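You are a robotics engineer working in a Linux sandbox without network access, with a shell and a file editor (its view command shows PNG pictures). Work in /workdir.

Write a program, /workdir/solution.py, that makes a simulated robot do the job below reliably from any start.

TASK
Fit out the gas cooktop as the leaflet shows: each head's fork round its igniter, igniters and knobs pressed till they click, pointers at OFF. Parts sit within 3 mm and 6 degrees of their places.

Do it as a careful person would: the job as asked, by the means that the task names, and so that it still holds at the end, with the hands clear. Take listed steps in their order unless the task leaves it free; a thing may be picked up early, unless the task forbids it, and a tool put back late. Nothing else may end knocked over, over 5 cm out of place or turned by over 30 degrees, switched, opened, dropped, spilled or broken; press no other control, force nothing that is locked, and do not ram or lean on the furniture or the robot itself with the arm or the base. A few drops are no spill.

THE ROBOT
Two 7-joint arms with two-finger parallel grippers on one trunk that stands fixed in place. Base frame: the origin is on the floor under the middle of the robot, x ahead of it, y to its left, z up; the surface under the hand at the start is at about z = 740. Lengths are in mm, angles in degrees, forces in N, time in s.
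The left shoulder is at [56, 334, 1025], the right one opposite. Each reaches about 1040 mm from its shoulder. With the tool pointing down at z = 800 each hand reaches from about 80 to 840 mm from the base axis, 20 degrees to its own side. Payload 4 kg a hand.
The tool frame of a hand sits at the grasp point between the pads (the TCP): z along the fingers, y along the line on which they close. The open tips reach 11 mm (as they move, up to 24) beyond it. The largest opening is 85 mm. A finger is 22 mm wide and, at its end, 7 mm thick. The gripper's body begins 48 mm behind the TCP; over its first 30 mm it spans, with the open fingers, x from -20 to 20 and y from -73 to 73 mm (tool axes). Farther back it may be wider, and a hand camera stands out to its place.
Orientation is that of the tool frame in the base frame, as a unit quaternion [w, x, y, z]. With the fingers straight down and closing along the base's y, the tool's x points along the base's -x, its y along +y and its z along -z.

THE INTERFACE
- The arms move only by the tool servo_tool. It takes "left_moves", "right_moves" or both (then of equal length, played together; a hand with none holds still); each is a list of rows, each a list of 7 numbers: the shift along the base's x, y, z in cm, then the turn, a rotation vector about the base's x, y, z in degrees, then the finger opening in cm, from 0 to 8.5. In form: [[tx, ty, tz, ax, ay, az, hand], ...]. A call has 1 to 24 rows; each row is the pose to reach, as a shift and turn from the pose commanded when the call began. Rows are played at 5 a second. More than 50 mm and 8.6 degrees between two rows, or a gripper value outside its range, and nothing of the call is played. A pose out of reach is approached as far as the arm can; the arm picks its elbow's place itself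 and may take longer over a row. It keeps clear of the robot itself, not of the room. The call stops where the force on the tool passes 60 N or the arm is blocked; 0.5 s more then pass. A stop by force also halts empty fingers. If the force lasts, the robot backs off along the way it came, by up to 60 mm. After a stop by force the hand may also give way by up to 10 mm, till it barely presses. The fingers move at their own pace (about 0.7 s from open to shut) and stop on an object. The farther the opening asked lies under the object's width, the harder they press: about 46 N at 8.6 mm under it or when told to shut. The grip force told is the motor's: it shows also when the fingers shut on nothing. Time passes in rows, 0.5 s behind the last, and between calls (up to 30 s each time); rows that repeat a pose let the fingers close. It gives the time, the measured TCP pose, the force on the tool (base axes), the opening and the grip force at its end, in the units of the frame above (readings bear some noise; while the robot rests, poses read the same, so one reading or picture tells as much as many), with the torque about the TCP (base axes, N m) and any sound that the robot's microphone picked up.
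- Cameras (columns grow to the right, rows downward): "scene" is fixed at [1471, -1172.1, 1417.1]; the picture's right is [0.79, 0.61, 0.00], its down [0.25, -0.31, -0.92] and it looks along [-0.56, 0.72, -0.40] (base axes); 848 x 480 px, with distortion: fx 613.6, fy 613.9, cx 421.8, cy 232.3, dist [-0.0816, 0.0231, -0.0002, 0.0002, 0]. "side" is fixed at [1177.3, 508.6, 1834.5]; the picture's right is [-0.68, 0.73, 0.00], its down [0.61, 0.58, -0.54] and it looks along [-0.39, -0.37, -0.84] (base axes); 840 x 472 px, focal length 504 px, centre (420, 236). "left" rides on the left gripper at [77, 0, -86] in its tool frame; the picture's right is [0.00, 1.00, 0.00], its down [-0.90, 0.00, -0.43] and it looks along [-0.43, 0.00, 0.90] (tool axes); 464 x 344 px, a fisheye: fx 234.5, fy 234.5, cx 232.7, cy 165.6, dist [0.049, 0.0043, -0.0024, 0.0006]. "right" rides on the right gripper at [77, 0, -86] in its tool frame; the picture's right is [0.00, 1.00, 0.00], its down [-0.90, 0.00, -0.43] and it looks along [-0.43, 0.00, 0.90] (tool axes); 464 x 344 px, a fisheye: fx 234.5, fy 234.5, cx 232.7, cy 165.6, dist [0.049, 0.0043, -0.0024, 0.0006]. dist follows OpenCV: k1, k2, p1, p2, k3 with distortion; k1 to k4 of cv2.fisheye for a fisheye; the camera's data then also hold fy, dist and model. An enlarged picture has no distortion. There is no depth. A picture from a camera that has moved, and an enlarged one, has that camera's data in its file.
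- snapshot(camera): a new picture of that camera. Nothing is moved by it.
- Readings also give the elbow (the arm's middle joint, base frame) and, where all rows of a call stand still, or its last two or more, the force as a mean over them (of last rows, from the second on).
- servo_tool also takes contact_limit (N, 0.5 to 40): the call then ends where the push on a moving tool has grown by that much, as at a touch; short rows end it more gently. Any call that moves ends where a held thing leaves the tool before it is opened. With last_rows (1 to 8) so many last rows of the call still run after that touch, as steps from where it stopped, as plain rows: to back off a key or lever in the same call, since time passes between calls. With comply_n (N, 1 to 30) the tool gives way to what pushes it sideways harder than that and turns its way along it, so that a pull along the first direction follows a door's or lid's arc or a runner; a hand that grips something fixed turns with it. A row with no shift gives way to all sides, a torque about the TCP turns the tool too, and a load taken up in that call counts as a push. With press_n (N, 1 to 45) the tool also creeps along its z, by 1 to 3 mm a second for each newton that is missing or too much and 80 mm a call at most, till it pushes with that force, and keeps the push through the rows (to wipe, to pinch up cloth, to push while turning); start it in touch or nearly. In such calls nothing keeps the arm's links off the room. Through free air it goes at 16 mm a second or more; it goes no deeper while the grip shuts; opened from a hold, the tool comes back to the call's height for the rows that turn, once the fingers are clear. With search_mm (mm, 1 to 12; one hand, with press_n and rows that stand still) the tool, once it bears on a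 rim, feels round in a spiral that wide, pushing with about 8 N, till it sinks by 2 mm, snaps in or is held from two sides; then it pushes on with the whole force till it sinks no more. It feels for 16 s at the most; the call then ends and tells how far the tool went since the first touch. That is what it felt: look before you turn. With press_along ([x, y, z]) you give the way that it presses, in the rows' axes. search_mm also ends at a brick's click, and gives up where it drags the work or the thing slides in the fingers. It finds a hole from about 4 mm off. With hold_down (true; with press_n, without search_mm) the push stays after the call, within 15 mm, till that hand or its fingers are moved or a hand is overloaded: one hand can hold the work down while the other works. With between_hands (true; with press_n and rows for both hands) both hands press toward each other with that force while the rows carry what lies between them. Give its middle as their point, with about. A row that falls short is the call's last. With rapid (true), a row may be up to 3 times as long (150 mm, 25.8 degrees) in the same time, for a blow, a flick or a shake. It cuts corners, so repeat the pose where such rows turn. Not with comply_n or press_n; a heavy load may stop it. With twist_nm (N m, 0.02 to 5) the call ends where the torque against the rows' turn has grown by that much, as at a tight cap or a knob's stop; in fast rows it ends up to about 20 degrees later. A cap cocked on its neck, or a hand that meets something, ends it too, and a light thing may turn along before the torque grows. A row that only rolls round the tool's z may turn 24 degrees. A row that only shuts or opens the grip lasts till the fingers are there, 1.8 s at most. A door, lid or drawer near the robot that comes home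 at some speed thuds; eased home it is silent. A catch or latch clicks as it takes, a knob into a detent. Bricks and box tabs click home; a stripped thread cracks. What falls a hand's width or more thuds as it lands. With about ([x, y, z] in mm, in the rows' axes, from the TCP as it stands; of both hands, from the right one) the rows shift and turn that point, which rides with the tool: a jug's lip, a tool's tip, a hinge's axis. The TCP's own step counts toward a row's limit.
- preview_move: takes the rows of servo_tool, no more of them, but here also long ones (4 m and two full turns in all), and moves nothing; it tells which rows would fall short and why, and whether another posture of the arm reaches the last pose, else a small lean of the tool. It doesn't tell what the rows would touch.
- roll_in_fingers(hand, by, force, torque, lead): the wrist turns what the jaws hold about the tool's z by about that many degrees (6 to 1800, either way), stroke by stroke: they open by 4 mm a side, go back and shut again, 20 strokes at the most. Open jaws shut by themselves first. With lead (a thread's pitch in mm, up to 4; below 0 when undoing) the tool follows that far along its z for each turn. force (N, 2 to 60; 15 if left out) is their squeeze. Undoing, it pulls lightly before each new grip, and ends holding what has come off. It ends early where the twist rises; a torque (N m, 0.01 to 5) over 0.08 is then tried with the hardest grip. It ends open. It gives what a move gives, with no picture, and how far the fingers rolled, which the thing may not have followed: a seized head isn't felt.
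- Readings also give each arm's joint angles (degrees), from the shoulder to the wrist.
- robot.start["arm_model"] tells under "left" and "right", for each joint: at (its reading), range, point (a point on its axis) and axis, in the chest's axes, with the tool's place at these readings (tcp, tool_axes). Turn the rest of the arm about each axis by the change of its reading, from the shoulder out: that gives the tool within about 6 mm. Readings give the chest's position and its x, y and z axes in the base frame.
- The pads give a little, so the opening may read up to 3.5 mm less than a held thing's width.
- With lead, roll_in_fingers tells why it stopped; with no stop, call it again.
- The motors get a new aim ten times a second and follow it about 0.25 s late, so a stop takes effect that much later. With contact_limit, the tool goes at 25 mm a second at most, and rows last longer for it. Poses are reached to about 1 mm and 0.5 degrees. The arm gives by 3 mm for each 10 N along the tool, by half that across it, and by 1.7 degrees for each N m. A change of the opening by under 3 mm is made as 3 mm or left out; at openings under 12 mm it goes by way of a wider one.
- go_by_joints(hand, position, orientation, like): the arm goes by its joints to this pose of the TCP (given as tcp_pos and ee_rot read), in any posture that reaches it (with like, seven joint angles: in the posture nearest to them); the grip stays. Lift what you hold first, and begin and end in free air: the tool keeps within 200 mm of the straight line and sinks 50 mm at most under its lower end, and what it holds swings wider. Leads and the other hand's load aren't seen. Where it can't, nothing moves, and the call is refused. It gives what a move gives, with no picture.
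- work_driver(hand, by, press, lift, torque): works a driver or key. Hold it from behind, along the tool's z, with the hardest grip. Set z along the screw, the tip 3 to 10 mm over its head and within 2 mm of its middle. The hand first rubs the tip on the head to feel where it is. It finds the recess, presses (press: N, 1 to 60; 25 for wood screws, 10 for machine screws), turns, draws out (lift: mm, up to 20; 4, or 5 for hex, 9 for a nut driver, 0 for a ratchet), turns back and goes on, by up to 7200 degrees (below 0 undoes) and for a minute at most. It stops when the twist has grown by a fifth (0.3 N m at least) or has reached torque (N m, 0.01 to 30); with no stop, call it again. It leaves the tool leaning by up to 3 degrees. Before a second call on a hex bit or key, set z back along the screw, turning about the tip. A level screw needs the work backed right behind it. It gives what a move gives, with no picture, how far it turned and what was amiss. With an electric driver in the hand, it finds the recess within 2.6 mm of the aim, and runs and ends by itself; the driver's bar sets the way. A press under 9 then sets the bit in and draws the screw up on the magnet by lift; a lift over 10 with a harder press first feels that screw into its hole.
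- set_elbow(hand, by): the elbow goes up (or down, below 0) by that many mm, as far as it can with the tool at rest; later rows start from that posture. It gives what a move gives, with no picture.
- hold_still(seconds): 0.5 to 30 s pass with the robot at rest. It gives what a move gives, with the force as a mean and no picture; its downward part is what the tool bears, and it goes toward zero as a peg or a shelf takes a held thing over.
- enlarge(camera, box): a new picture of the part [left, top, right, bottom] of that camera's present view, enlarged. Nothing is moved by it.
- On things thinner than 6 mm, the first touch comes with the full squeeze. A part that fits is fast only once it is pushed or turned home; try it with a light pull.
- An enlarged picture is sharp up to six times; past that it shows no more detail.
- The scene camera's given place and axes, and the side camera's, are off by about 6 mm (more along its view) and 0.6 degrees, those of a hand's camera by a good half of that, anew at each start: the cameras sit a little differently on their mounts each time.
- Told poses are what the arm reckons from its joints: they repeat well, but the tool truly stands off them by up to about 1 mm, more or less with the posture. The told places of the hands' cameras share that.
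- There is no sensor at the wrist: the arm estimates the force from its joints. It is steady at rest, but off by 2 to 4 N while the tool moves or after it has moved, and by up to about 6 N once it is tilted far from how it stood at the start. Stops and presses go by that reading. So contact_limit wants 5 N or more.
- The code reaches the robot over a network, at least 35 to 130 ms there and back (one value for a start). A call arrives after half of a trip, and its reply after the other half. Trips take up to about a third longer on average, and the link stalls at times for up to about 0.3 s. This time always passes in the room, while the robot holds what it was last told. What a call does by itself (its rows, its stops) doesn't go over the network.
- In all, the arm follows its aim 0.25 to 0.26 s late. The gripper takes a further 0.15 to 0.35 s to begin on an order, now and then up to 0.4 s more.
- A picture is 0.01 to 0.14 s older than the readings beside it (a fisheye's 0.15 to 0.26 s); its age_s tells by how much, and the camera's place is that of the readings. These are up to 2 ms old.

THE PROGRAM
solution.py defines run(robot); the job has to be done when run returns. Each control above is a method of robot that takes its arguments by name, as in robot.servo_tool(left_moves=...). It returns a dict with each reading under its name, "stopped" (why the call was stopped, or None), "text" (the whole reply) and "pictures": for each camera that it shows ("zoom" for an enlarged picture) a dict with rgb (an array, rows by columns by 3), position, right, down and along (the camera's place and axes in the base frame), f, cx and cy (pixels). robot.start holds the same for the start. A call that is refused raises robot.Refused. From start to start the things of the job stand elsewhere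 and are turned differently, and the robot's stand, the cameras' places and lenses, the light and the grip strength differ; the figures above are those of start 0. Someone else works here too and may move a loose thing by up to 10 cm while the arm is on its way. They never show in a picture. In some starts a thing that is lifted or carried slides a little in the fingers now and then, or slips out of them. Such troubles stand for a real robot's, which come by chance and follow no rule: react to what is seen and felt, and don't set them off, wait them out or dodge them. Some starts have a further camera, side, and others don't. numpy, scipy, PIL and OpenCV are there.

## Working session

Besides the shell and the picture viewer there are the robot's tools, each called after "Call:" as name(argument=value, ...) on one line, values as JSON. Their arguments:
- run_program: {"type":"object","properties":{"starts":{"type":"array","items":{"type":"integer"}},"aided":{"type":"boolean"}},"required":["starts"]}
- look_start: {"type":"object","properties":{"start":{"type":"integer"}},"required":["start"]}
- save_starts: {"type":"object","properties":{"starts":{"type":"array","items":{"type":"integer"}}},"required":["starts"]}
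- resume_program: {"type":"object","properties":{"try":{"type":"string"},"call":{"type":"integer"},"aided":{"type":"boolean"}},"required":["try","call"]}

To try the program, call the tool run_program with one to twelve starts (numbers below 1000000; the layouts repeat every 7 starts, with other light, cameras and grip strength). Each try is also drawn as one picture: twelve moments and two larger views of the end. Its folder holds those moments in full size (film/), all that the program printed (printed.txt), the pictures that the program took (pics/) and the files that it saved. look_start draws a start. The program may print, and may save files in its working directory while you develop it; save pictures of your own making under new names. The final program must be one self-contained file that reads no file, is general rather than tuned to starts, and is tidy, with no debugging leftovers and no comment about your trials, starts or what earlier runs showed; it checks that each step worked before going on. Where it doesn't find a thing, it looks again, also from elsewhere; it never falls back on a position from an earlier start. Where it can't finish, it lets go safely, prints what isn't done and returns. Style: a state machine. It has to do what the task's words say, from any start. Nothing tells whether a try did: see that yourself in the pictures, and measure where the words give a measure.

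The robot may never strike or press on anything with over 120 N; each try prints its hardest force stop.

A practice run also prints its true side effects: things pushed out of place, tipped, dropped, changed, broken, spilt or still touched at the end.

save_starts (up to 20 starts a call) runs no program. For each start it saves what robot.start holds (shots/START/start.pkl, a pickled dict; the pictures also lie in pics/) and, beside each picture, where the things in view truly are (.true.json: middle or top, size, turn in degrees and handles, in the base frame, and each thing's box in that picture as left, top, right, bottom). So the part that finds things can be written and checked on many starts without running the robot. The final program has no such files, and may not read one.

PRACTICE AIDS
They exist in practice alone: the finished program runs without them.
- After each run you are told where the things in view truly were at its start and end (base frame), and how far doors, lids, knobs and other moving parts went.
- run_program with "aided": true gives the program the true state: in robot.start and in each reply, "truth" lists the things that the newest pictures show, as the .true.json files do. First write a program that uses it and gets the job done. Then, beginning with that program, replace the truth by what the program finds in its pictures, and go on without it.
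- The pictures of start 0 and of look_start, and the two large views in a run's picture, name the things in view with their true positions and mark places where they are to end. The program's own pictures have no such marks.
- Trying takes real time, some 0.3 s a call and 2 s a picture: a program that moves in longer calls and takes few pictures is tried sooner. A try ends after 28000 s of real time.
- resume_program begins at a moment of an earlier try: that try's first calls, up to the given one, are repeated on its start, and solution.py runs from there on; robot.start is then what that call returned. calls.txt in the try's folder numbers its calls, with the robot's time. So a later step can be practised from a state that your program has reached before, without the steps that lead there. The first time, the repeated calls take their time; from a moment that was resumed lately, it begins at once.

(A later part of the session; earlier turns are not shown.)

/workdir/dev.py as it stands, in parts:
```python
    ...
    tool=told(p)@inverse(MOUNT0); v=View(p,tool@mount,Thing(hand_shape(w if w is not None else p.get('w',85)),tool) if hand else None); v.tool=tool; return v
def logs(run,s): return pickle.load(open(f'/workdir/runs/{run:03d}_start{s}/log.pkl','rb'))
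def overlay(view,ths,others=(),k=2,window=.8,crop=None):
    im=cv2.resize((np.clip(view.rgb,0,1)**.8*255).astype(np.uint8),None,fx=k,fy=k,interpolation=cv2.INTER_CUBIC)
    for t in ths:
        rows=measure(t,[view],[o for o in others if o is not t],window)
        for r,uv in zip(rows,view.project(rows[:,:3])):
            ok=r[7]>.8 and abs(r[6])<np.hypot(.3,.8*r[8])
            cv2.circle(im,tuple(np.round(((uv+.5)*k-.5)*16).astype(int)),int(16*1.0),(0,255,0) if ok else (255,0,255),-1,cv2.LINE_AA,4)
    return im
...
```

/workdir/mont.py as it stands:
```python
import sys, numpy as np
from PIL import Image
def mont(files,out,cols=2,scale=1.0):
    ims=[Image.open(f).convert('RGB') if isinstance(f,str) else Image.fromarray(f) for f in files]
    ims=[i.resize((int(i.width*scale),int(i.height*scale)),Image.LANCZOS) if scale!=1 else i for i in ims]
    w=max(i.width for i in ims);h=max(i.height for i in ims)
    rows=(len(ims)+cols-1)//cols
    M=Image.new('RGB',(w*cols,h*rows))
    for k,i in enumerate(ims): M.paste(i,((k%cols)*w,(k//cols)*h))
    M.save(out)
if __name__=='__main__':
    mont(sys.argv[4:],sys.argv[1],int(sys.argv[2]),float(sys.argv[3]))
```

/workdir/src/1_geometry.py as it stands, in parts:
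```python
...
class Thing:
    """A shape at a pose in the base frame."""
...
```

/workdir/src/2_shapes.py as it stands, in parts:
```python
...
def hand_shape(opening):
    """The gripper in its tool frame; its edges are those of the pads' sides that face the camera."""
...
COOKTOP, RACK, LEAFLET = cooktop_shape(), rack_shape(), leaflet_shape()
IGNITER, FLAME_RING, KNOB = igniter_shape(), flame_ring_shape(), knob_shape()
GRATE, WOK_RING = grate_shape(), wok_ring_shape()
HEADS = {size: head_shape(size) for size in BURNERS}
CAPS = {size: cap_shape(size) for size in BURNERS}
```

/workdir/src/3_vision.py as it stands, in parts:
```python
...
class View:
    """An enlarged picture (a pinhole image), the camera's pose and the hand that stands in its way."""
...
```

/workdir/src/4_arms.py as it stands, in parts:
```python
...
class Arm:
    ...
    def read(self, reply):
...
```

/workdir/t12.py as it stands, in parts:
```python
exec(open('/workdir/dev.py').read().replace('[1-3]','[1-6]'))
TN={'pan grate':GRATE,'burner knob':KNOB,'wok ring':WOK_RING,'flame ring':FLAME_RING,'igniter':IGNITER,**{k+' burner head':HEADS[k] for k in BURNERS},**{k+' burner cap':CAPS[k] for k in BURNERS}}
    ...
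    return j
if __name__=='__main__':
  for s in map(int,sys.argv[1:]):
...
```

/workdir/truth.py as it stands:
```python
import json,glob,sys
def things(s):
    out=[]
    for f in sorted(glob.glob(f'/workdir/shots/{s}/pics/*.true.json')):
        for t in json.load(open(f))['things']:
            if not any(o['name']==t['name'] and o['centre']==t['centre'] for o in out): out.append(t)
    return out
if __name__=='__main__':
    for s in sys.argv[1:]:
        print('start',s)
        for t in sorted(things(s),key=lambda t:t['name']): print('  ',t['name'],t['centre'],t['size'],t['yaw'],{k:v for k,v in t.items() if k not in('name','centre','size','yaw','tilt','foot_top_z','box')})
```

```bash
cd /workdir && cat > vw.py <<'E'
exec(open('/workdir/dev.py').read().replace('[1-3]','[1-6]'))
SH={s.name:s for s in [COOKTOP,RACK,LEAFLET,IGNITER,FLAME_RING,KNOB,GRATE,WOK_RING,*HEADS.values(),*CAPS.values()]}
def load(run):
    d=glob.glob(f'/workdir/runs/{run}*')[0] if '_' not in str(run) else f'/workdir/runs/{run}'
    return pickle.load(open(d+'/log.pkl','rb'))
def view(L,i):
    p=L['pics'][i]; v=View(dict(p,rgb=cv2.imdecode(p['jpg'],1)[...,::-1].copy()),p['camera'],Thing(hand_shape(p['w']),p['tool'])); v.id=i; v.tool=p['tool']; return v
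def showfit(L,k,n=480):
    f=L['fits'][k]; t=Thing(SH[f['name']],f['after']); o=[Thing(SH[a],b) for a,b in f['others']]; out=[]
    for i in f['views']:
        v=view(L,i); im=overlay(v,[t],o,k=n/max(v.rgb.shape),window=.6); cv2.putText(im,'fit%d v%d %s q%.2f'%(k,i,f['name'],f['q']),(4,14),0,.5,(255,255,0)); out.append(im)
    return out
if __name__=='__main__':
    L=load(sys.argv[1]); ims=[]
    for a in sys.argv[2:]:
        if a[0]=='v': im=(view(L,int(a[1:])).rgb*255).astype(np.uint8); cv2.putText(im,a,(4,14),0,.5,(255,255,0)); ims.append(im)
        else: ims+=showfit(L,int(a))
    mont(ims,'v/a.png',min(4,len(ims)))
E
python3 vw.py 009_start0 84 91 93 94 92 123 137 45; grep -A1 -E "fit.* (large cap|small cap|flame|wok|grate|head)" runs/009_start0/log.txt | grep -B1 held | grep -v "^--" | paste - - | cut -c1-220 | sed 's/  */ /g'
```

```text
 fit60 medium head v[59] q0.86 [ 690.3 -293.3 760.1 101.2 0.2] | vs truth [-0. 0.1 0.2] yaw 0.2 tilt 0	 held True [-0.1 0.14 -0.43 0.14 -0.13 0.25]
 fit61 medium head v[60] q0.89 [513.5 74.8 850.5 88.8 0.2] | vs truth [0.1 1. 0.5] yaw 0.8 tilt 0	 held True [-0.14 0.19 -0.49 0.36 0.07 0.85]
 fit63 medium head v[63] q0.82 [549.5 94.9 827.7 87.7 0.4] | vs truth [-0. 0.2 0.6] yaw 0.7 tilt 0	 held True [-0.03 0.02 -0. 0.1 -0.05 0.58]
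 fit66 large head v[66] q0.92 [ 790.1 -293.7 759.7 94. 0.3] | vs truth [-0.4 -0.3 0.7] yaw 0.0 tilt 0	 held True [ 0.01 0.05 -0.82 0.15 -0.17 -0.1 ]
 fit67 large head v[67] q0.83 [ 541.8 -144.8 852. 88.4 0.7] | vs truth [-0.7 0.5 -0. ] yaw 0.4 tilt 1	 held True [-0.08 0.11 -0.95 0.29 0.28 -0.1 ]
 fit69 large head v[70] q0.90 [ 578.4 -116. 827.7 88. 0.4] | vs truth [-0.1 0.3 0.7] yaw -0.0 tilt 0	 held True [ 0.1 -0.06 -0.54 -0.17 -0.13 -0.22]
 fit72 small head v[73] q0.98 [ 584. -325.2 759.2 95.5 0.2] | vs truth [-0.4 1. 0.2] yaw -0.5 tilt 0	 held True [-0.13 -0.41 -1.04 -0.06 0.23 0.45]
 fit73 small head v[74] q0.98 [715.5 91.6 852. 88.4 0.8] | vs truth [-0.1 0.9 -0.1] yaw 0.4 tilt 1	 held True [-0.12 -0.45 -1.3 -0.29 0.19 0.62]
 fit75 small head v[77] q0.92 [748.4 89.5 827.6 88.5 0.3] | vs truth [-1. 0.8 0.6] yaw 0.5 tilt 0	 held True [-0.1 -0.37 -0.86 0.13 0.13 0.7 ]
 fit78 flame ring v[80] q0.97 [723.5 336.1 758.9 89.9 0.5] | vs truth [-0.5 -0.9 -1.1] yaw -1.1 tilt 0	 held True [ 0.37 -0.49 0.96 -0.51 0.21 0.04]
 fit79 flame ring v[81] q0.95 [544.2 -85.9 832.5 3.3 1.7] | vs truth [-0.7 -0.1 -0.5] yaw 0.3 tilt 3	 held True [ 0.15 -0.16 -2.57 1.21 1.05 0.03]
 fit81 flame ring v[83] q0.95 [ 576.9 -117.7 809.2 2.8 0.5] | vs truth [-0. 0.3 -0.8] yaw -0.2 tilt 1	 held True [-0.04 -0. -2.88 1.63 1.45 0.03]
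 fit96 large cap v[96] q0.76 [ 490.5 -301.3 760.3 90. 1.5] | vs truth [0.7 1.8 1.8] yaw -2.0 tilt 1	 held True [ 0.81 -1.49 -0.97 1.26 1.33 0.1 ]
 fit97 large cap v[97] q0.77 [ 533.1 -135.4 844. 92.8 1. ] | vs truth [1.1 1.7 1.5] yaw -2.2 tilt 2	 held True [ 0.82 -1.3 -1.16 1.15 1.85 0.12]
 fit99 large cap v[99] q0.70 [ 577.6 -115.6 821.2 92.7 0.1] | vs truth [0.6 1.4 1.7] yaw -2.3 tilt 2	 held True [ 0.83 -1.47 -0.94 1.1 1.6 0.11]
 fit102 small cap v[102] q0.92 [483.6 267.6 760. 89.4 0.8] | vs truth [-0.5 -0.4 -0.5] yaw -1.6 tilt 0	 held True [-0.7 -0.66 0.82 -0.35 0.61 -0.28]
 fit103 small cap v[103] q0.85 [714.8 102.1 835.3 112.8 0.6] | vs truth [-0.2 0.1 -0.2] yaw -2.2 tilt 1	 held True [-0.69 -0.69 0.96 -0.23 0.66 -0.28]
 fit105 small cap v[105] q0.76 [749.8 86.8 810.5 112.9 1.7] | vs truth [ 0.6 -0.1 1. ] yaw -2.1 tilt 1	 held True [-1.26 -1.41 2.15 -1.14 1.86 -0.29]
 fit139 grate v[144] q0.91 [ 820.1 -463.4 761.1 64.3 0.4] | vs truth [-0.1 0.5 1.1] yaw -0.7 tilt 0	 held True [ 0.1 -0.79 -0.42 -0.08 -0.27 -0.11]
 fit140 grate v[145] q0.94 [ 577.5 -116.2 820.5 88.5 0.1] | vs truth [-0.5 0.7 0.5] yaw -0.5 tilt 0	 held True [ 0.06 -0.67 -0.46 -0.07 -0.25 -0.11]
 fit142 grate v[147] q0.92 [ 577.3 -116.3 798.1 87.9 0.2] | vs truth [-0.8 0.7 1.1] yaw -0.1 tilt 0	 held True [ 0.01 -0.56 -0.41 -0.03 -0.23 -0.13]
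 fit145 grate v[150] q0.92 [509.1 476.1 757.5 12.2 0.4] | vs truth [-0.7 -0.9 -0.5] yaw 0.2 tilt 0	 held True [ 0.96 0.03 -0.03 -0.01 -0.1 0.12]
 fit146 grate v[151] q0.97 [749.2 87.6 821.3 -2.1 0.1] | vs truth [-0.9 -0.4 -0.7] yaw -0.1 tilt 0	 held True [ 0.92 0.01 -0.08 0.02 -0.09 0.06]
 fit148 grate v[153] q0.97 [748.7 87.2 795.3 -1.6 0.5] | vs truth [-0.5 0.1 -0.7] yaw 0.4 tilt 0	 held True [ 0.91 -0.01 -0.07 -0.02 -0.08 0.05]
 fit151 grate v[156] q0.88 [ 550.9 -500.3 760.7 10. 0.2] | vs truth [-0. 0.7 0.7] yaw 0.0 tilt 0	 held True [-0.64 0.11 -0.58 0.13 0.13 -0.1 ]
 fit152 grate v[157] q0.84 [548.9 92.6 821.6 -1.7 0.1] | vs truth [-0. 0.6 0.6] yaw 0.3 tilt 0	 held True [-0.53 0.05 -0.58 0.02 0.1 -0.13]
 fit154 grate v[159] q0.83 [548.7 95.2 797.5 -1.7 0.1] | vs truth [-0.3 1.3 0.5] yaw 0.3 tilt 0	 held True [-0.55 0.06 -0.71 0.02 -0.04 -0.14]
 fit157 wok ring v[162] q0.96 [695.3 560.4 759.5 88.7 1.2] | vs truth [-0.8 -1.4 -2.5] yaw 0.7 tilt 1	 held True [-0.93 -0.22 1.37 -0.24 0.63 -0.41]
 fit158 wok ring v[163] q0.92 [ 579.5 -116.3 867.5 -1.5 0.1] | vs truth [-1.5 -0.3 -2.5] yaw 0.5 tilt 1	 held True [-0.77 -0.23 1.37 -0.23 0.76 -0.6 ]
 fit160 wok ring v[165] q0.88 [ 578.4 -117.3 841.4 -1.7 0.3] | vs truth [-0.6 -0.3 -2.6] yaw 0.3 tilt 0	 held True [-0.72 -0.25 1.41 -0.41 0.7 -0.79]
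```

View /workdir/v/a.png

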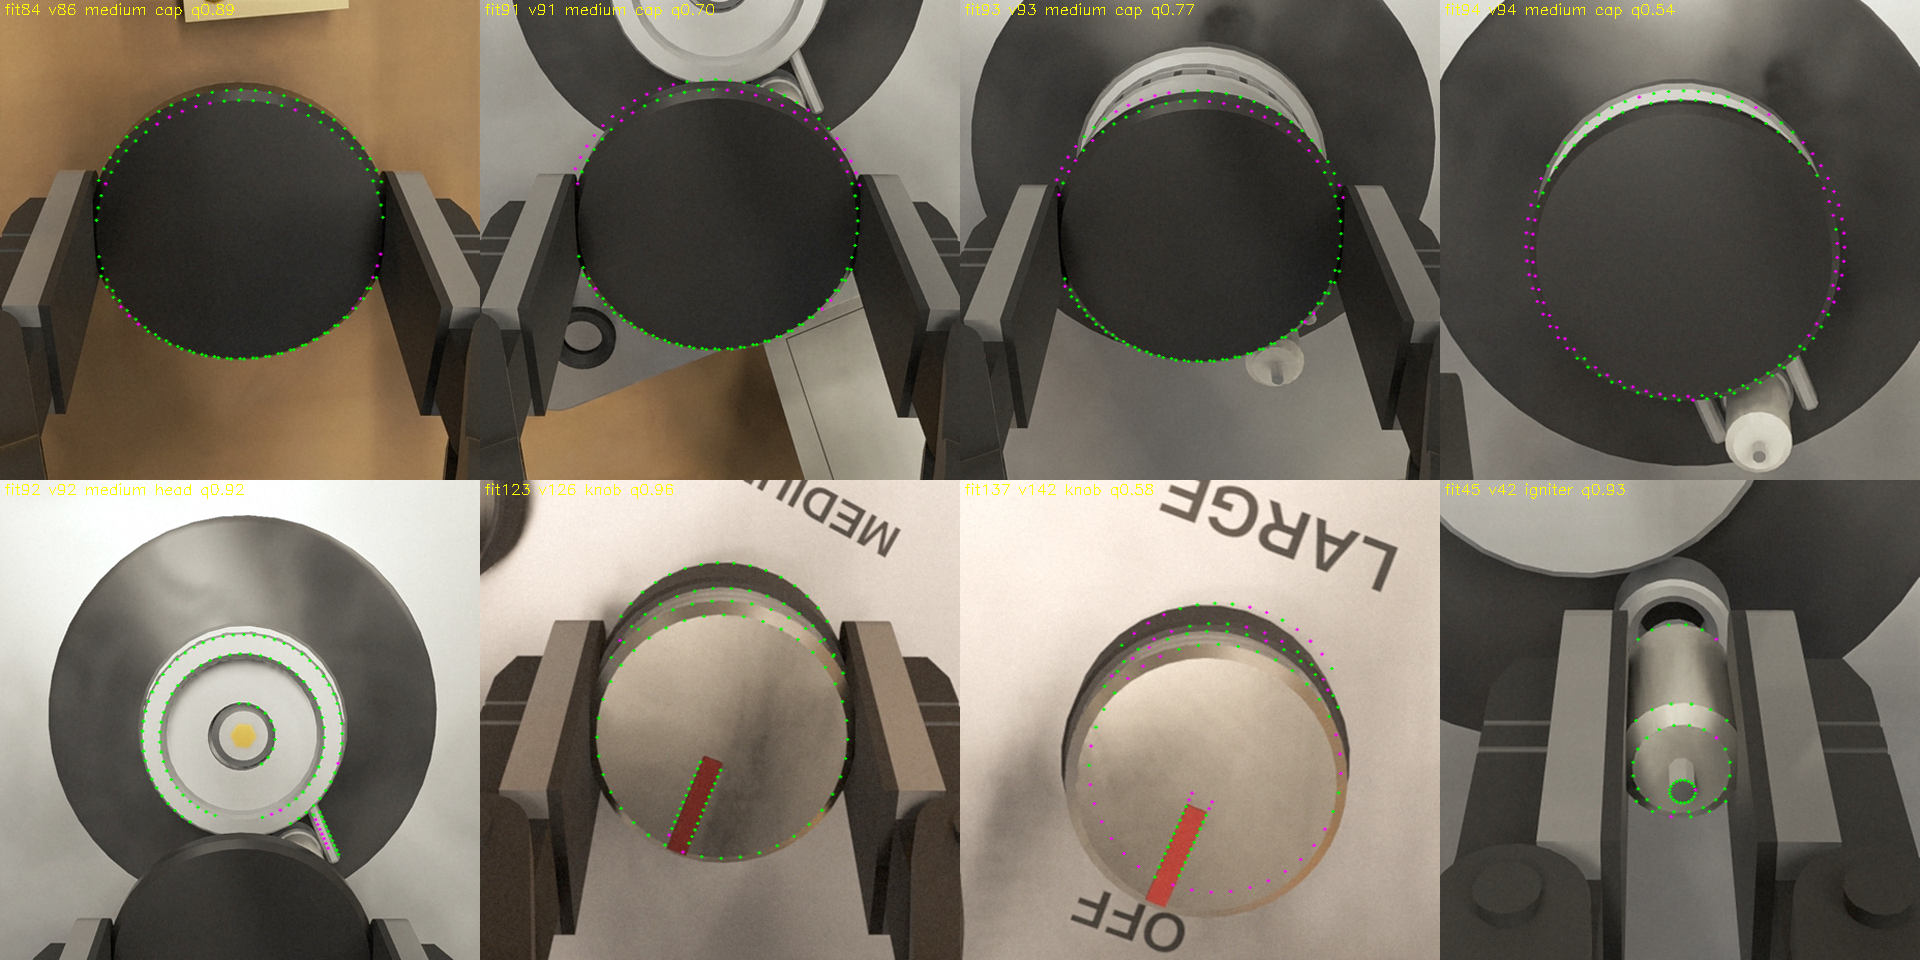

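```bash
cd /workdir && ls && cat build.sh && wc -l src/* hook.py && cat src/1_geometry.py src/2_shapes.py
```

```text
__pycache__
build.sh
dev.py
geo.py
hook.py
lib0.py
mont.py
old
pics
runs
shots
solution.py
src
start0
t.py
t1.py
t10.py
t11.py
t12.py
t2.py
t3.py
t4.py
t5.py
t6.py
t7.py
t8.py
t9.py
truth.py
v
vw.py
#!/bin/bash
cd /workdir; cat src/[1-9]*.py > solution.py; if [ "$1" != final ]; then cat hook.py >> solution.py; fi; python3 -m py_compile solution.py && wc -l solution.py
  212 src/1_geometry.py
  202 src/2_shapes.py
  200 src/3_vision.py
  152 src/4_arms.py
   62 src/5_planner.py
  373 src/6_job.py
   70 hook.py
 1271 total
import itertools

import cv2
import numpy as np
from scipy.optimize import linear_sum_assignment
from scipy.spatial.transform import Rotation


# ---------------------------------------------------------------- frames (mm, degrees)

def frame(position=(0, 0, 0), turn=(0, 0, 0)):
    """4x4 pose from a position and a rotation vector."""
    pose = np.eye(4)
    pose[:3, :3] = Rotation.from_rotvec(np.array(turn, float), degrees=True).as_matrix()
    pose[:3, 3] = position
    return pose


def level(x, y, z, yaw=0.0):
    return frame((x, y, z), (0, 0, yaw))


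def inverse(pose):
    return np.linalg.inv(pose)


def apply(pose, points):
    """Points moved by a pose, or by each of a stack of poses."""
    turned = np.asarray(points, float) @ np.swapaxes(pose[..., :3, :3], -1, -2)
    return turned + (pose[:3, 3] if pose.ndim == 2 else pose[:, None, :3, 3])


def shifted(pose, shift):
    return frame(shift) @ pose


def raised(pose, height):
    return shifted(pose, (0, 0, height))


def turn_between(start, end):
    return Rotation.from_matrix(end[:3, :3] @ start[:3, :3].T).as_rotvec(degrees=True)


def blend(start, end, part):
    pose = frame(turn=turn_between(start, end) * part) @ start
    pose[:3, 3] = start[:3, 3] + (end[:3, 3] - start[:3, 3]) * part
    return pose


def yaw_of(pose):
    return np.degrees(np.arctan2(pose[1, 0] - pose[0, 1], pose[0, 0] + pose[1, 1]))


def lean_of(pose):
    return np.degrees(np.arccos(np.clip(pose[2, 2], -1, 1)))


def wrap(angle, period=360.0):
    return (angle + period / 2) % period - period / 2


def upright(pose):
    return level(*pose[:3, 3], yaw_of(pose))


def apart(a, b):
    """Horizontal distance between two poses."""
    return np.linalg.norm(a[:2, 3] - b[:2, 3])


def tool_pose(position, heading, tilt):
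    """Fingers down with the camera toward `heading`, the tips leaning that way by `tilt`."""
    return level(*position, heading) @ frame(turn=(0, -tilt, 0)) @ frame(turn=(180, 0, 0))


def heading_of(tool):
    return np.degrees(np.arctan2(tool[..., 0, 1], -tool[..., 1, 1]))


def unit(v):
    return v / np.maximum(np.linalg.norm(v, axis=-1, keepdims=True), 1e-9)


# ---------------------------------------------------------------- shapes

class Shape:
    """A body in its own frame: solids that block the view and the hand, and the edges that show."""

    def __init__(self, name, **facts):
        self.name = name
        self.rings = np.zeros((0, 6))      # x, y, inner radius, outer radius, bottom, top
        self.boxes = np.zeros((0, 6))      # low corner, high corner
        self.edges = np.zeros((0, 10))     # point, direction, side it shows from, seen from all round
        self.__dict__.update(facts)

    def ring(self, inner, outer, bottom, top, at=(0, 0)):
        self.rings = np.vstack([self.rings, [*at, inner, outer, bottom, top]])

    def box(self, a, b):
        self.boxes = np.vstack([self.boxes, [*np.minimum(a, b), *np.maximum(a, b)]])

    def add_edges(self, points, directions, facing, outline):
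        columns = [np.broadcast_to(c, (len(points), 3)) for c in (points, directions, facing)]
        self.edges = np.vstack([self.edges, np.hstack(columns + [np.full((len(points), 1), outline)])])

    def rim(self, radius, z, at=(0, 0), side=0, outline=False):
        """A level circle; side +1 or -1 if it shows only from outside or only from inside."""
        angles = np.linspace(0, 2 * np.pi, int(np.clip(radius * 2.5, 20, 72)), endpoint=False) + 0.07
        out = np.c_[np.cos(angles), np.sin(angles), 0 * angles]
        self.add_edges(out * radius + [*at, z], np.cross([0, 0, 1], out), out * side, outline)

    def line(self, a, b, step=3.0, facing=(0, 0, 0), outline=False):
        a, b = np.array(a, float), np.array(b, float)
        count = max(2, round(np.linalg.norm(b - a) / step))
        parts = (np.arange(count)[:, None] + 0.5) / count
        self.add_edges(a + (b - a) * parts, unit(b - a), np.array(facing, float), outline)

    def fourfold(self):
        """Repeat the boxes and edges in all four quarters."""
        boxes, edges = self.boxes, self.edges
        for yaw in (90, 180, 270):
            quarter = level(0, 0, 0, yaw)
            for box in boxes:
                self.box(*apply(quarter, box.reshape(2, 3)))
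            turned = apply(quarter, edges[:, :9].reshape(-1, 3)).reshape(-1, 9)
            self.edges = np.vstack([self.edges, np.c_[turned, edges[:, 9]]])

    def hides(self, points, eye, grow):
        """Which points lie behind the solids (grown by `grow`), as seen from `eye`."""
        rays = eye - points
        rays[np.abs(rays) < 1e-6] = 1e-6
        hidden = np.zeros(len(points), bool)
        if len(self.boxes):
            a = (self.boxes[:, None, :3] - grow - points) / rays
            b = (self.boxes[:, None, 3:] + grow - points) / rays
            enter, leave = np.minimum(a, b).max(2), np.maximum(a, b).min(2)
            hidden |= (np.maximum(enter, 0) < np.minimum(leave, 1)).any(0)
        if len(self.rings):
            x, y, inner, outer, bottom, top = self.rings.T[:, :, None]
            a, b = (bottom - grow - points[:, 2]) / rays[:, 2], (top + grow - points[:, 2]) / rays[:, 2]
            enter, leave = np.maximum(np.minimum(a, b), 0), np.minimum(np.maximum(a, b), 1)
            x, y = points[:, 0] - x, points[:, 1] - y
            nearest = np.clip(-(x * rays[:, 0] + y * rays[:, 1]) / (rays[:, :2] ** 2).sum(1), enter, leave)
            radii = [np.hypot(x + t * rays[:, 0], y + t * rays[:, 1]) for t in (nearest, enter, leave)]
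            solid = (radii[0] < outer + grow) & ((inner == 0) | (np.maximum(*radii[1:]) > inner - grow))
            hidden |= ((enter < leave) & solid).any(0)
        return hidden

    def gap(self, points):
        """How far points are beside the solids that reach up to them; negative inside or under one."""
        gap = np.full(len(points), np.inf)
        for box in self.boxes:
            beside = np.maximum(box[:2] - points[:, :2], points[:, :2] - box[3:5]).max(1)
            gap = np.minimum(gap, np.where(points[:, 2] < box[5], beside, np.inf))
        for x, y, inner, outer, _, top in self.rings:
            radius = np.hypot(points[:, 0] - x, points[:, 1] - y)
            beside = np.maximum(radius - outer, inner - radius) if inner else radius - outer
            gap = np.minimum(gap, np.where(points[:, 2] < top, beside, np.inf))
        return gap

    def cloud(self, step):
        """Points over the solids; boxes larger than a finger's pad get them more thinly."""
        points = []
        for box in self.boxes:
            size = box[3:] - box[:3]
            counts = np.ceil(size / max(step, np.sort(size)[1] / 4)).astype(int)
            cells = np.array(list(np.ndindex(*counts + 1)))
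            points.append(box[:3] + cells[((cells == 0) | (cells == counts)).any(1)] / counts * size)
        for x, y, _, radius, bottom, _ in self.rings:
            angles = np.arange(0, 2 * np.pi, step / max(radius, step))
            points.append(np.c_[x + radius * np.cos(angles), y + radius * np.sin(angles), bottom + 0 * angles])
        return np.vstack(points)

    def bounds(self):
        reach = self.rings[:, 3:4]
        low = np.vstack([self.boxes[:, :3], np.c_[self.rings[:, :2] - reach, self.rings[:, 4]]])
        high = np.vstack([self.boxes[:, 3:], np.c_[self.rings[:, :2] + reach, self.rings[:, 5]]])
        return low.min(0), high.max(0)


class Thing:
    """A shape at a pose in the base frame."""

    def __init__(self, shape, pose):
        self.shape, self.pose = shape, pose

    def hides(self, points, eye, grow):
        back = inverse(self.pose)
        return self.shape.hides(apply(back, points), apply(back, eye), grow)

    def gap(self, points):
        """Like Shape.gap, but only worked out for points that are near."""
        local = apply(inverse(self.pose), points)
        low, high = self.shape.bounds()
        near = (local < high + [20, 20, 0]).all(1) & (local[:, :2] > low[:2] - 20).all(1)
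        gap = np.full(len(points), np.inf)
        gap[near] = self.shape.gap(local[near])
        return gap


def clearance(clouds, things):
    """For each of a stack of point clouds, the least gap to any of the things."""
    points = clouds.reshape(-1, 3)
    gap = np.full(len(points), np.inf)
    for thing in things:
        low, high = thing.shape.bounds()
        near = points[:, 2] < thing.pose[2, 3] + high[2] + 10
        gap[near] = np.minimum(gap[near], thing.gap(points[near]))
    return gap.reshape(clouds.shape[:2]).min(1)


# Parts have their origin in the middle of their underside; +y is the fork's or the pointer's side.
# symmetry: the turn after which a part is the same again (5 for round ones); size: its radius;
# probe: radius and height of a spot that has its colour; width: what the jaws close on;
# low: how near to its underside the finger tips go; grips: (x, heading) of the places to take it by.

PLATE = 46.0
BURNERS = {'large': (-105, 75, 31), 'medium': (105, 110, 26), 'small': (105, -90, 21)}   # x, y, radius
PLAY = 9.0          # how much wider than a part the jaws open
SPINDLES = [(-171, -160), (-109, -160), (-47, -160)]


class Part(Shape):
    symmetry, grips, turns = 5, [(0, 0)], 72


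def cooktop_shape():
    """Origin in the middle of the plate's top; +y is its back, where the OFF marks lie."""
    s = Shape('cooktop')
    s.box((-220, -220, -PLATE), (220, 220, 0))
    for x, y, r in BURNERS.values():
        s.ring(0, r + 3, 0, 8, (x, y))
        s.ring(0, 8, 8, 13.7, (x, y))
        s.rim(r + 29.9, 0, (x, y), outline=True)
        s.rim(r + 2, 8, (x, y))
        s.rim(6.5, 13.7, (x, y))
        s.rim(3.2, 13.7, (x, y))
        socket = (x, y + r + 12)
        s.ring(4.5, 7.5, 0, 8.5, socket)
        for radius, z in ((4.3, 8.2), (5.6, 9.5), (7.5, 8.7)):
            s.rim(radius, z, socket)
        for dx, dy in itertools.product((-85.5, 85.5), repeat=2):
            cup = (x + dx, y + dy)
            s.ring(8, 10.5, 0, 4, cup)
            for radius, z, side in ((10.3, 0, 1), (10.4, 3.3, -1), (6.1, 0, -1), (6.2, 1.9, 1)):
                s.rim(radius, z, cup, side)
    for spindle in SPINDLES:
        s.ring(0, 3, 0, 17.5, spindle)
        s.rim(2, 18, spindle)
        s.rim(3, 17, spindle)
        s.rim(3, 0, spindle, side=1)
    return s


def igniter_shape():
    s = Part('igniter', colour='light', probe=(3, 28), size=6.1, height=33, width=12.4, low=10)
    s.ring(0, 4, 0, 7)
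    s.ring(0, 6.1, 7, 27)
    s.ring(0, 1.3, 27, 32.3)
    s.rim(4.7, 28.2)
    s.rim(6.2, 26.7, outline=True)
    s.rim(6.2, 7.3, side=1)
    s.rim(1.2, 32.3)
    return s


def head_shape(size):
    r = BURNERS[size][2]
    s = Part(size + ' head', colour='light', probe=(r - 3, 12), size=r + 17, height=12, width=2 * r, low=1.5,
             symmetry=360)
    s.ring(r - 6, r, 0, 12)
    s.ring(8.9, r - 6, 0, 5.2)
    s.rim(r - 0.5, 12, outline=True)
    s.rim(r - 5, 12, outline=True)
    s.rim(8.9, 5.2, outline=True)
    for side in (-1, 1):
        s.box((side * 8.4, r - 4, 0), (side * 11.4, r + 17, 4.5))
        for x in (9, 10.9):
            s.line((side * x, r + 1, 4.5), (side * x, r + 16, 4.5), step=1.5)
    return s


def flame_ring_shape():
    s = Part('flame ring', colour='light', probe=(28, 14), size=31, height=14, width=62, low=5.5)
    s.ring(25, 31, 5, 14)
    s.ring(20, 23.5, 0, 7.5)
    s.rim(30.4, 14, outline=True)
    s.rim(26, 14, outline=True)
    s.rim(19.9, 7.5, outline=True)
    s.rim(23.4, 7.7)
    return s


def cap_shape(size):
    r = BURNERS[size][2] + 2
    s = Part(size + ' cap', colour='dark', probe=(r / 2, 13), size=r, height=13, width=2 * r, low=3)
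    s.ring(0, r - 9, 0, 5)
    s.ring(0, r, 5, 11.5)
    s.ring(0, r - 1.5, 11.5, 13)
    s.rim(r - 1.5, 13)
    s.rim(r - 0.1, 11.4, outline=True)
    return s


def knob_shape():
    s = Part('knob', colour='light', probe=(10, 25), size=19, height=25, width=38, low=2.5, symmetry=360)
    s.ring(0, 19, 0, 13.5)
    s.ring(0, 17.5, 13.5, 23.3)
    s.ring(0, 16, 23.3, 25)
    s.rim(16, 25, outline=True)
    for radius, z in ((17.5, 23.4), (17.5, 14), (19, 0)):
        s.rim(radius, z, side=1)
    for x in (-1.4, 1.4):
        s.line((x, 3.5, 25), (x, 15, 25), step=1)
    return s


def grate_shape():
    s = Part('grate', colour='dark', probe=(55, 52), size=128, height=52, width=8, low=39, symmetry=90,
             grips=[(37, 0), (37, 180)], turns=4)
    s.box((26, -4, 41.5), (84, 4, 52))
    s.box((77, -4, 28), (90, 4, 45))
    s.box((81, -90, 22.5), (90, 90, 28.5))
    s.box((81.5, 81.5, 0), (89.5, 89.5, 23))
    for side in (-1, 1):
        s.line((27, side * 4, 52), (81, side * 4, 52), step=4, outline=True)
        s.line((35, side * 4, 41.5), (72, side * 4, 41.5), step=4, facing=(0, side, 0))
        for sign in (-1, 1):
            x = 85.5 + sign * 4.6
            s.line((x, side * 8, 28.5), (x, side * 78, 28.5), step=6, facing=(-sign, 0, 0), outline=True)
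            s.line((x, side * 8, 22.7), (x, side * 78, 22.7), step=6, facing=(sign, 0, 0))
    s.line((26, -3, 52), (26, 3, 52), step=2)
    s.fourfold()
    return s


def wok_ring_shape():
    s = Part('wok ring', colour='dark', probe=(56, 24), size=58, height=24, width=8, low=8.5, symmetry=90,
             grips=[(54, 90), (54, -90)])
    inner = [(51.5, 6), (44, 27.5), (27.5, 44), (6, 51.5)]
    outer = [(57.7, 6.5), (49.3, 30.7), (30.7, 49.3), (6.5, 57.7)]
    for side, corners in ((-1, inner), (1, outer)):
        for a, b in zip(corners, corners[1:]):
            s.line((*a, 0), (*b, 0), facing=(side * (b[1] - a[1]), side * (a[0] - b[0]), 0))
        radius = corners[0][0] + side * 0.5
        s.line((radius, -4.5, 6.3), (radius, 4.5, 6.3), step=1.5, facing=(side, 0, 0))
    s.fourfold()
    s.ring(51, 58, 6.3, 21.3)
    s.ring(54, 58, 21.3, 24)
    s.rim(58, 24, outline=True)
    s.rim(51, 21.3, outline=True)
    return s


def rack_shape():
    s = Shape('rack', colour='light', probe=(9, 12), size=71, height=12, symmetry=180)
    s.box((-69, -17, 0), (69, 17, 12))
    for side in (-1, 1):
        s.line((-68, side * 17, 12), (68, side * 17, 12), step=6, outline=True)
        s.line((side * 69, -16, 12), (side * 69, 16, 12), step=2, outline=True)
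    return s


def leaflet_shape():
    """The sheet on its stand; origin in the middle of its lower edge, from which it leans toward +y."""
    s = Shape('leaflet')
    for z in range(0, 260, 26):
        s.box((-214, z * 0.577 - 4, z), (214, 200, z + 26))
    s.line((-210, -5, 0), (210, -5, 0), step=12)
    for side in (-1, 1):
        s.line((side * 210, -5, 0), (side * 210, 143.5, 257), step=6)
    return s


def tip_reach(opening):
    """How far the finger tips stand beyond the TCP."""
    return np.sqrt(57.5 ** 2 - (opening / 2 - 5.7) ** 2) - 33


def hand_shape(opening):
    """The gripper in its tool frame; its edges are those of the pads' sides that face the camera."""
    s = Shape('hand')
    half, tip = opening / 2, tip_reach(opening)
    for side in (-1, 1):
        s.box((-11, side * half, tip - 37.5), (11, side * (half + 7), tip))
        s.box((-8, side * (half + 7), tip - 45), (8, side * (half + 13), tip - 9))
        s.box((-14, side * (half + 3), tip - 55), (14, side * (half + 26), tip - 43))
        s.box((-20, side * min(half, half / 2 + 6), -80), (20, side * (half + 32), tip - 48))
        for y in (1.46, 6.54):
            s.line((11, side * (half + y), tip - 33), (11, side * (half + y), tip - 5), step=2)
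        for x, z in ((9.54, tip - 1.46), (11, tip - 37.5)):
            s.line((x, side * (half + 2), z), (x, side * (half + 5.5), z), step=0.7)
        s.line((-5, side * half, tip), (5, side * half, tip), step=1.5)
        s.line((-11, side * half, tip - 25), (-11, side * half, tip - 6), step=2)
    s.box((-30, -42, -150), (30, 42, -70))
    return s


def hand_cloud(width):
    """Points over the hand, its camera and the wrist: open round `width`, as deep as when shut on it."""
    s = hand_shape(width + PLAY)
    s.box((30, -35, -135), (102, 35, -72))
    s.box((-48, -48, -350), (48, 48, -150))
    return s.cloud(4.0) + [0, 0, tip_reach(width) - tip_reach(width + PLAY)]


COOKTOP, RACK, LEAFLET = cooktop_shape(), rack_shape(), leaflet_shape()
IGNITER, FLAME_RING, KNOB = igniter_shape(), flame_ring_shape(), knob_shape()
GRATE, WOK_RING = grate_shape(), wok_ring_shape()
HEADS = {size: head_shape(size) for size in BURNERS}
CAPS = {size: cap_shape(size) for size in BURNERS}
```

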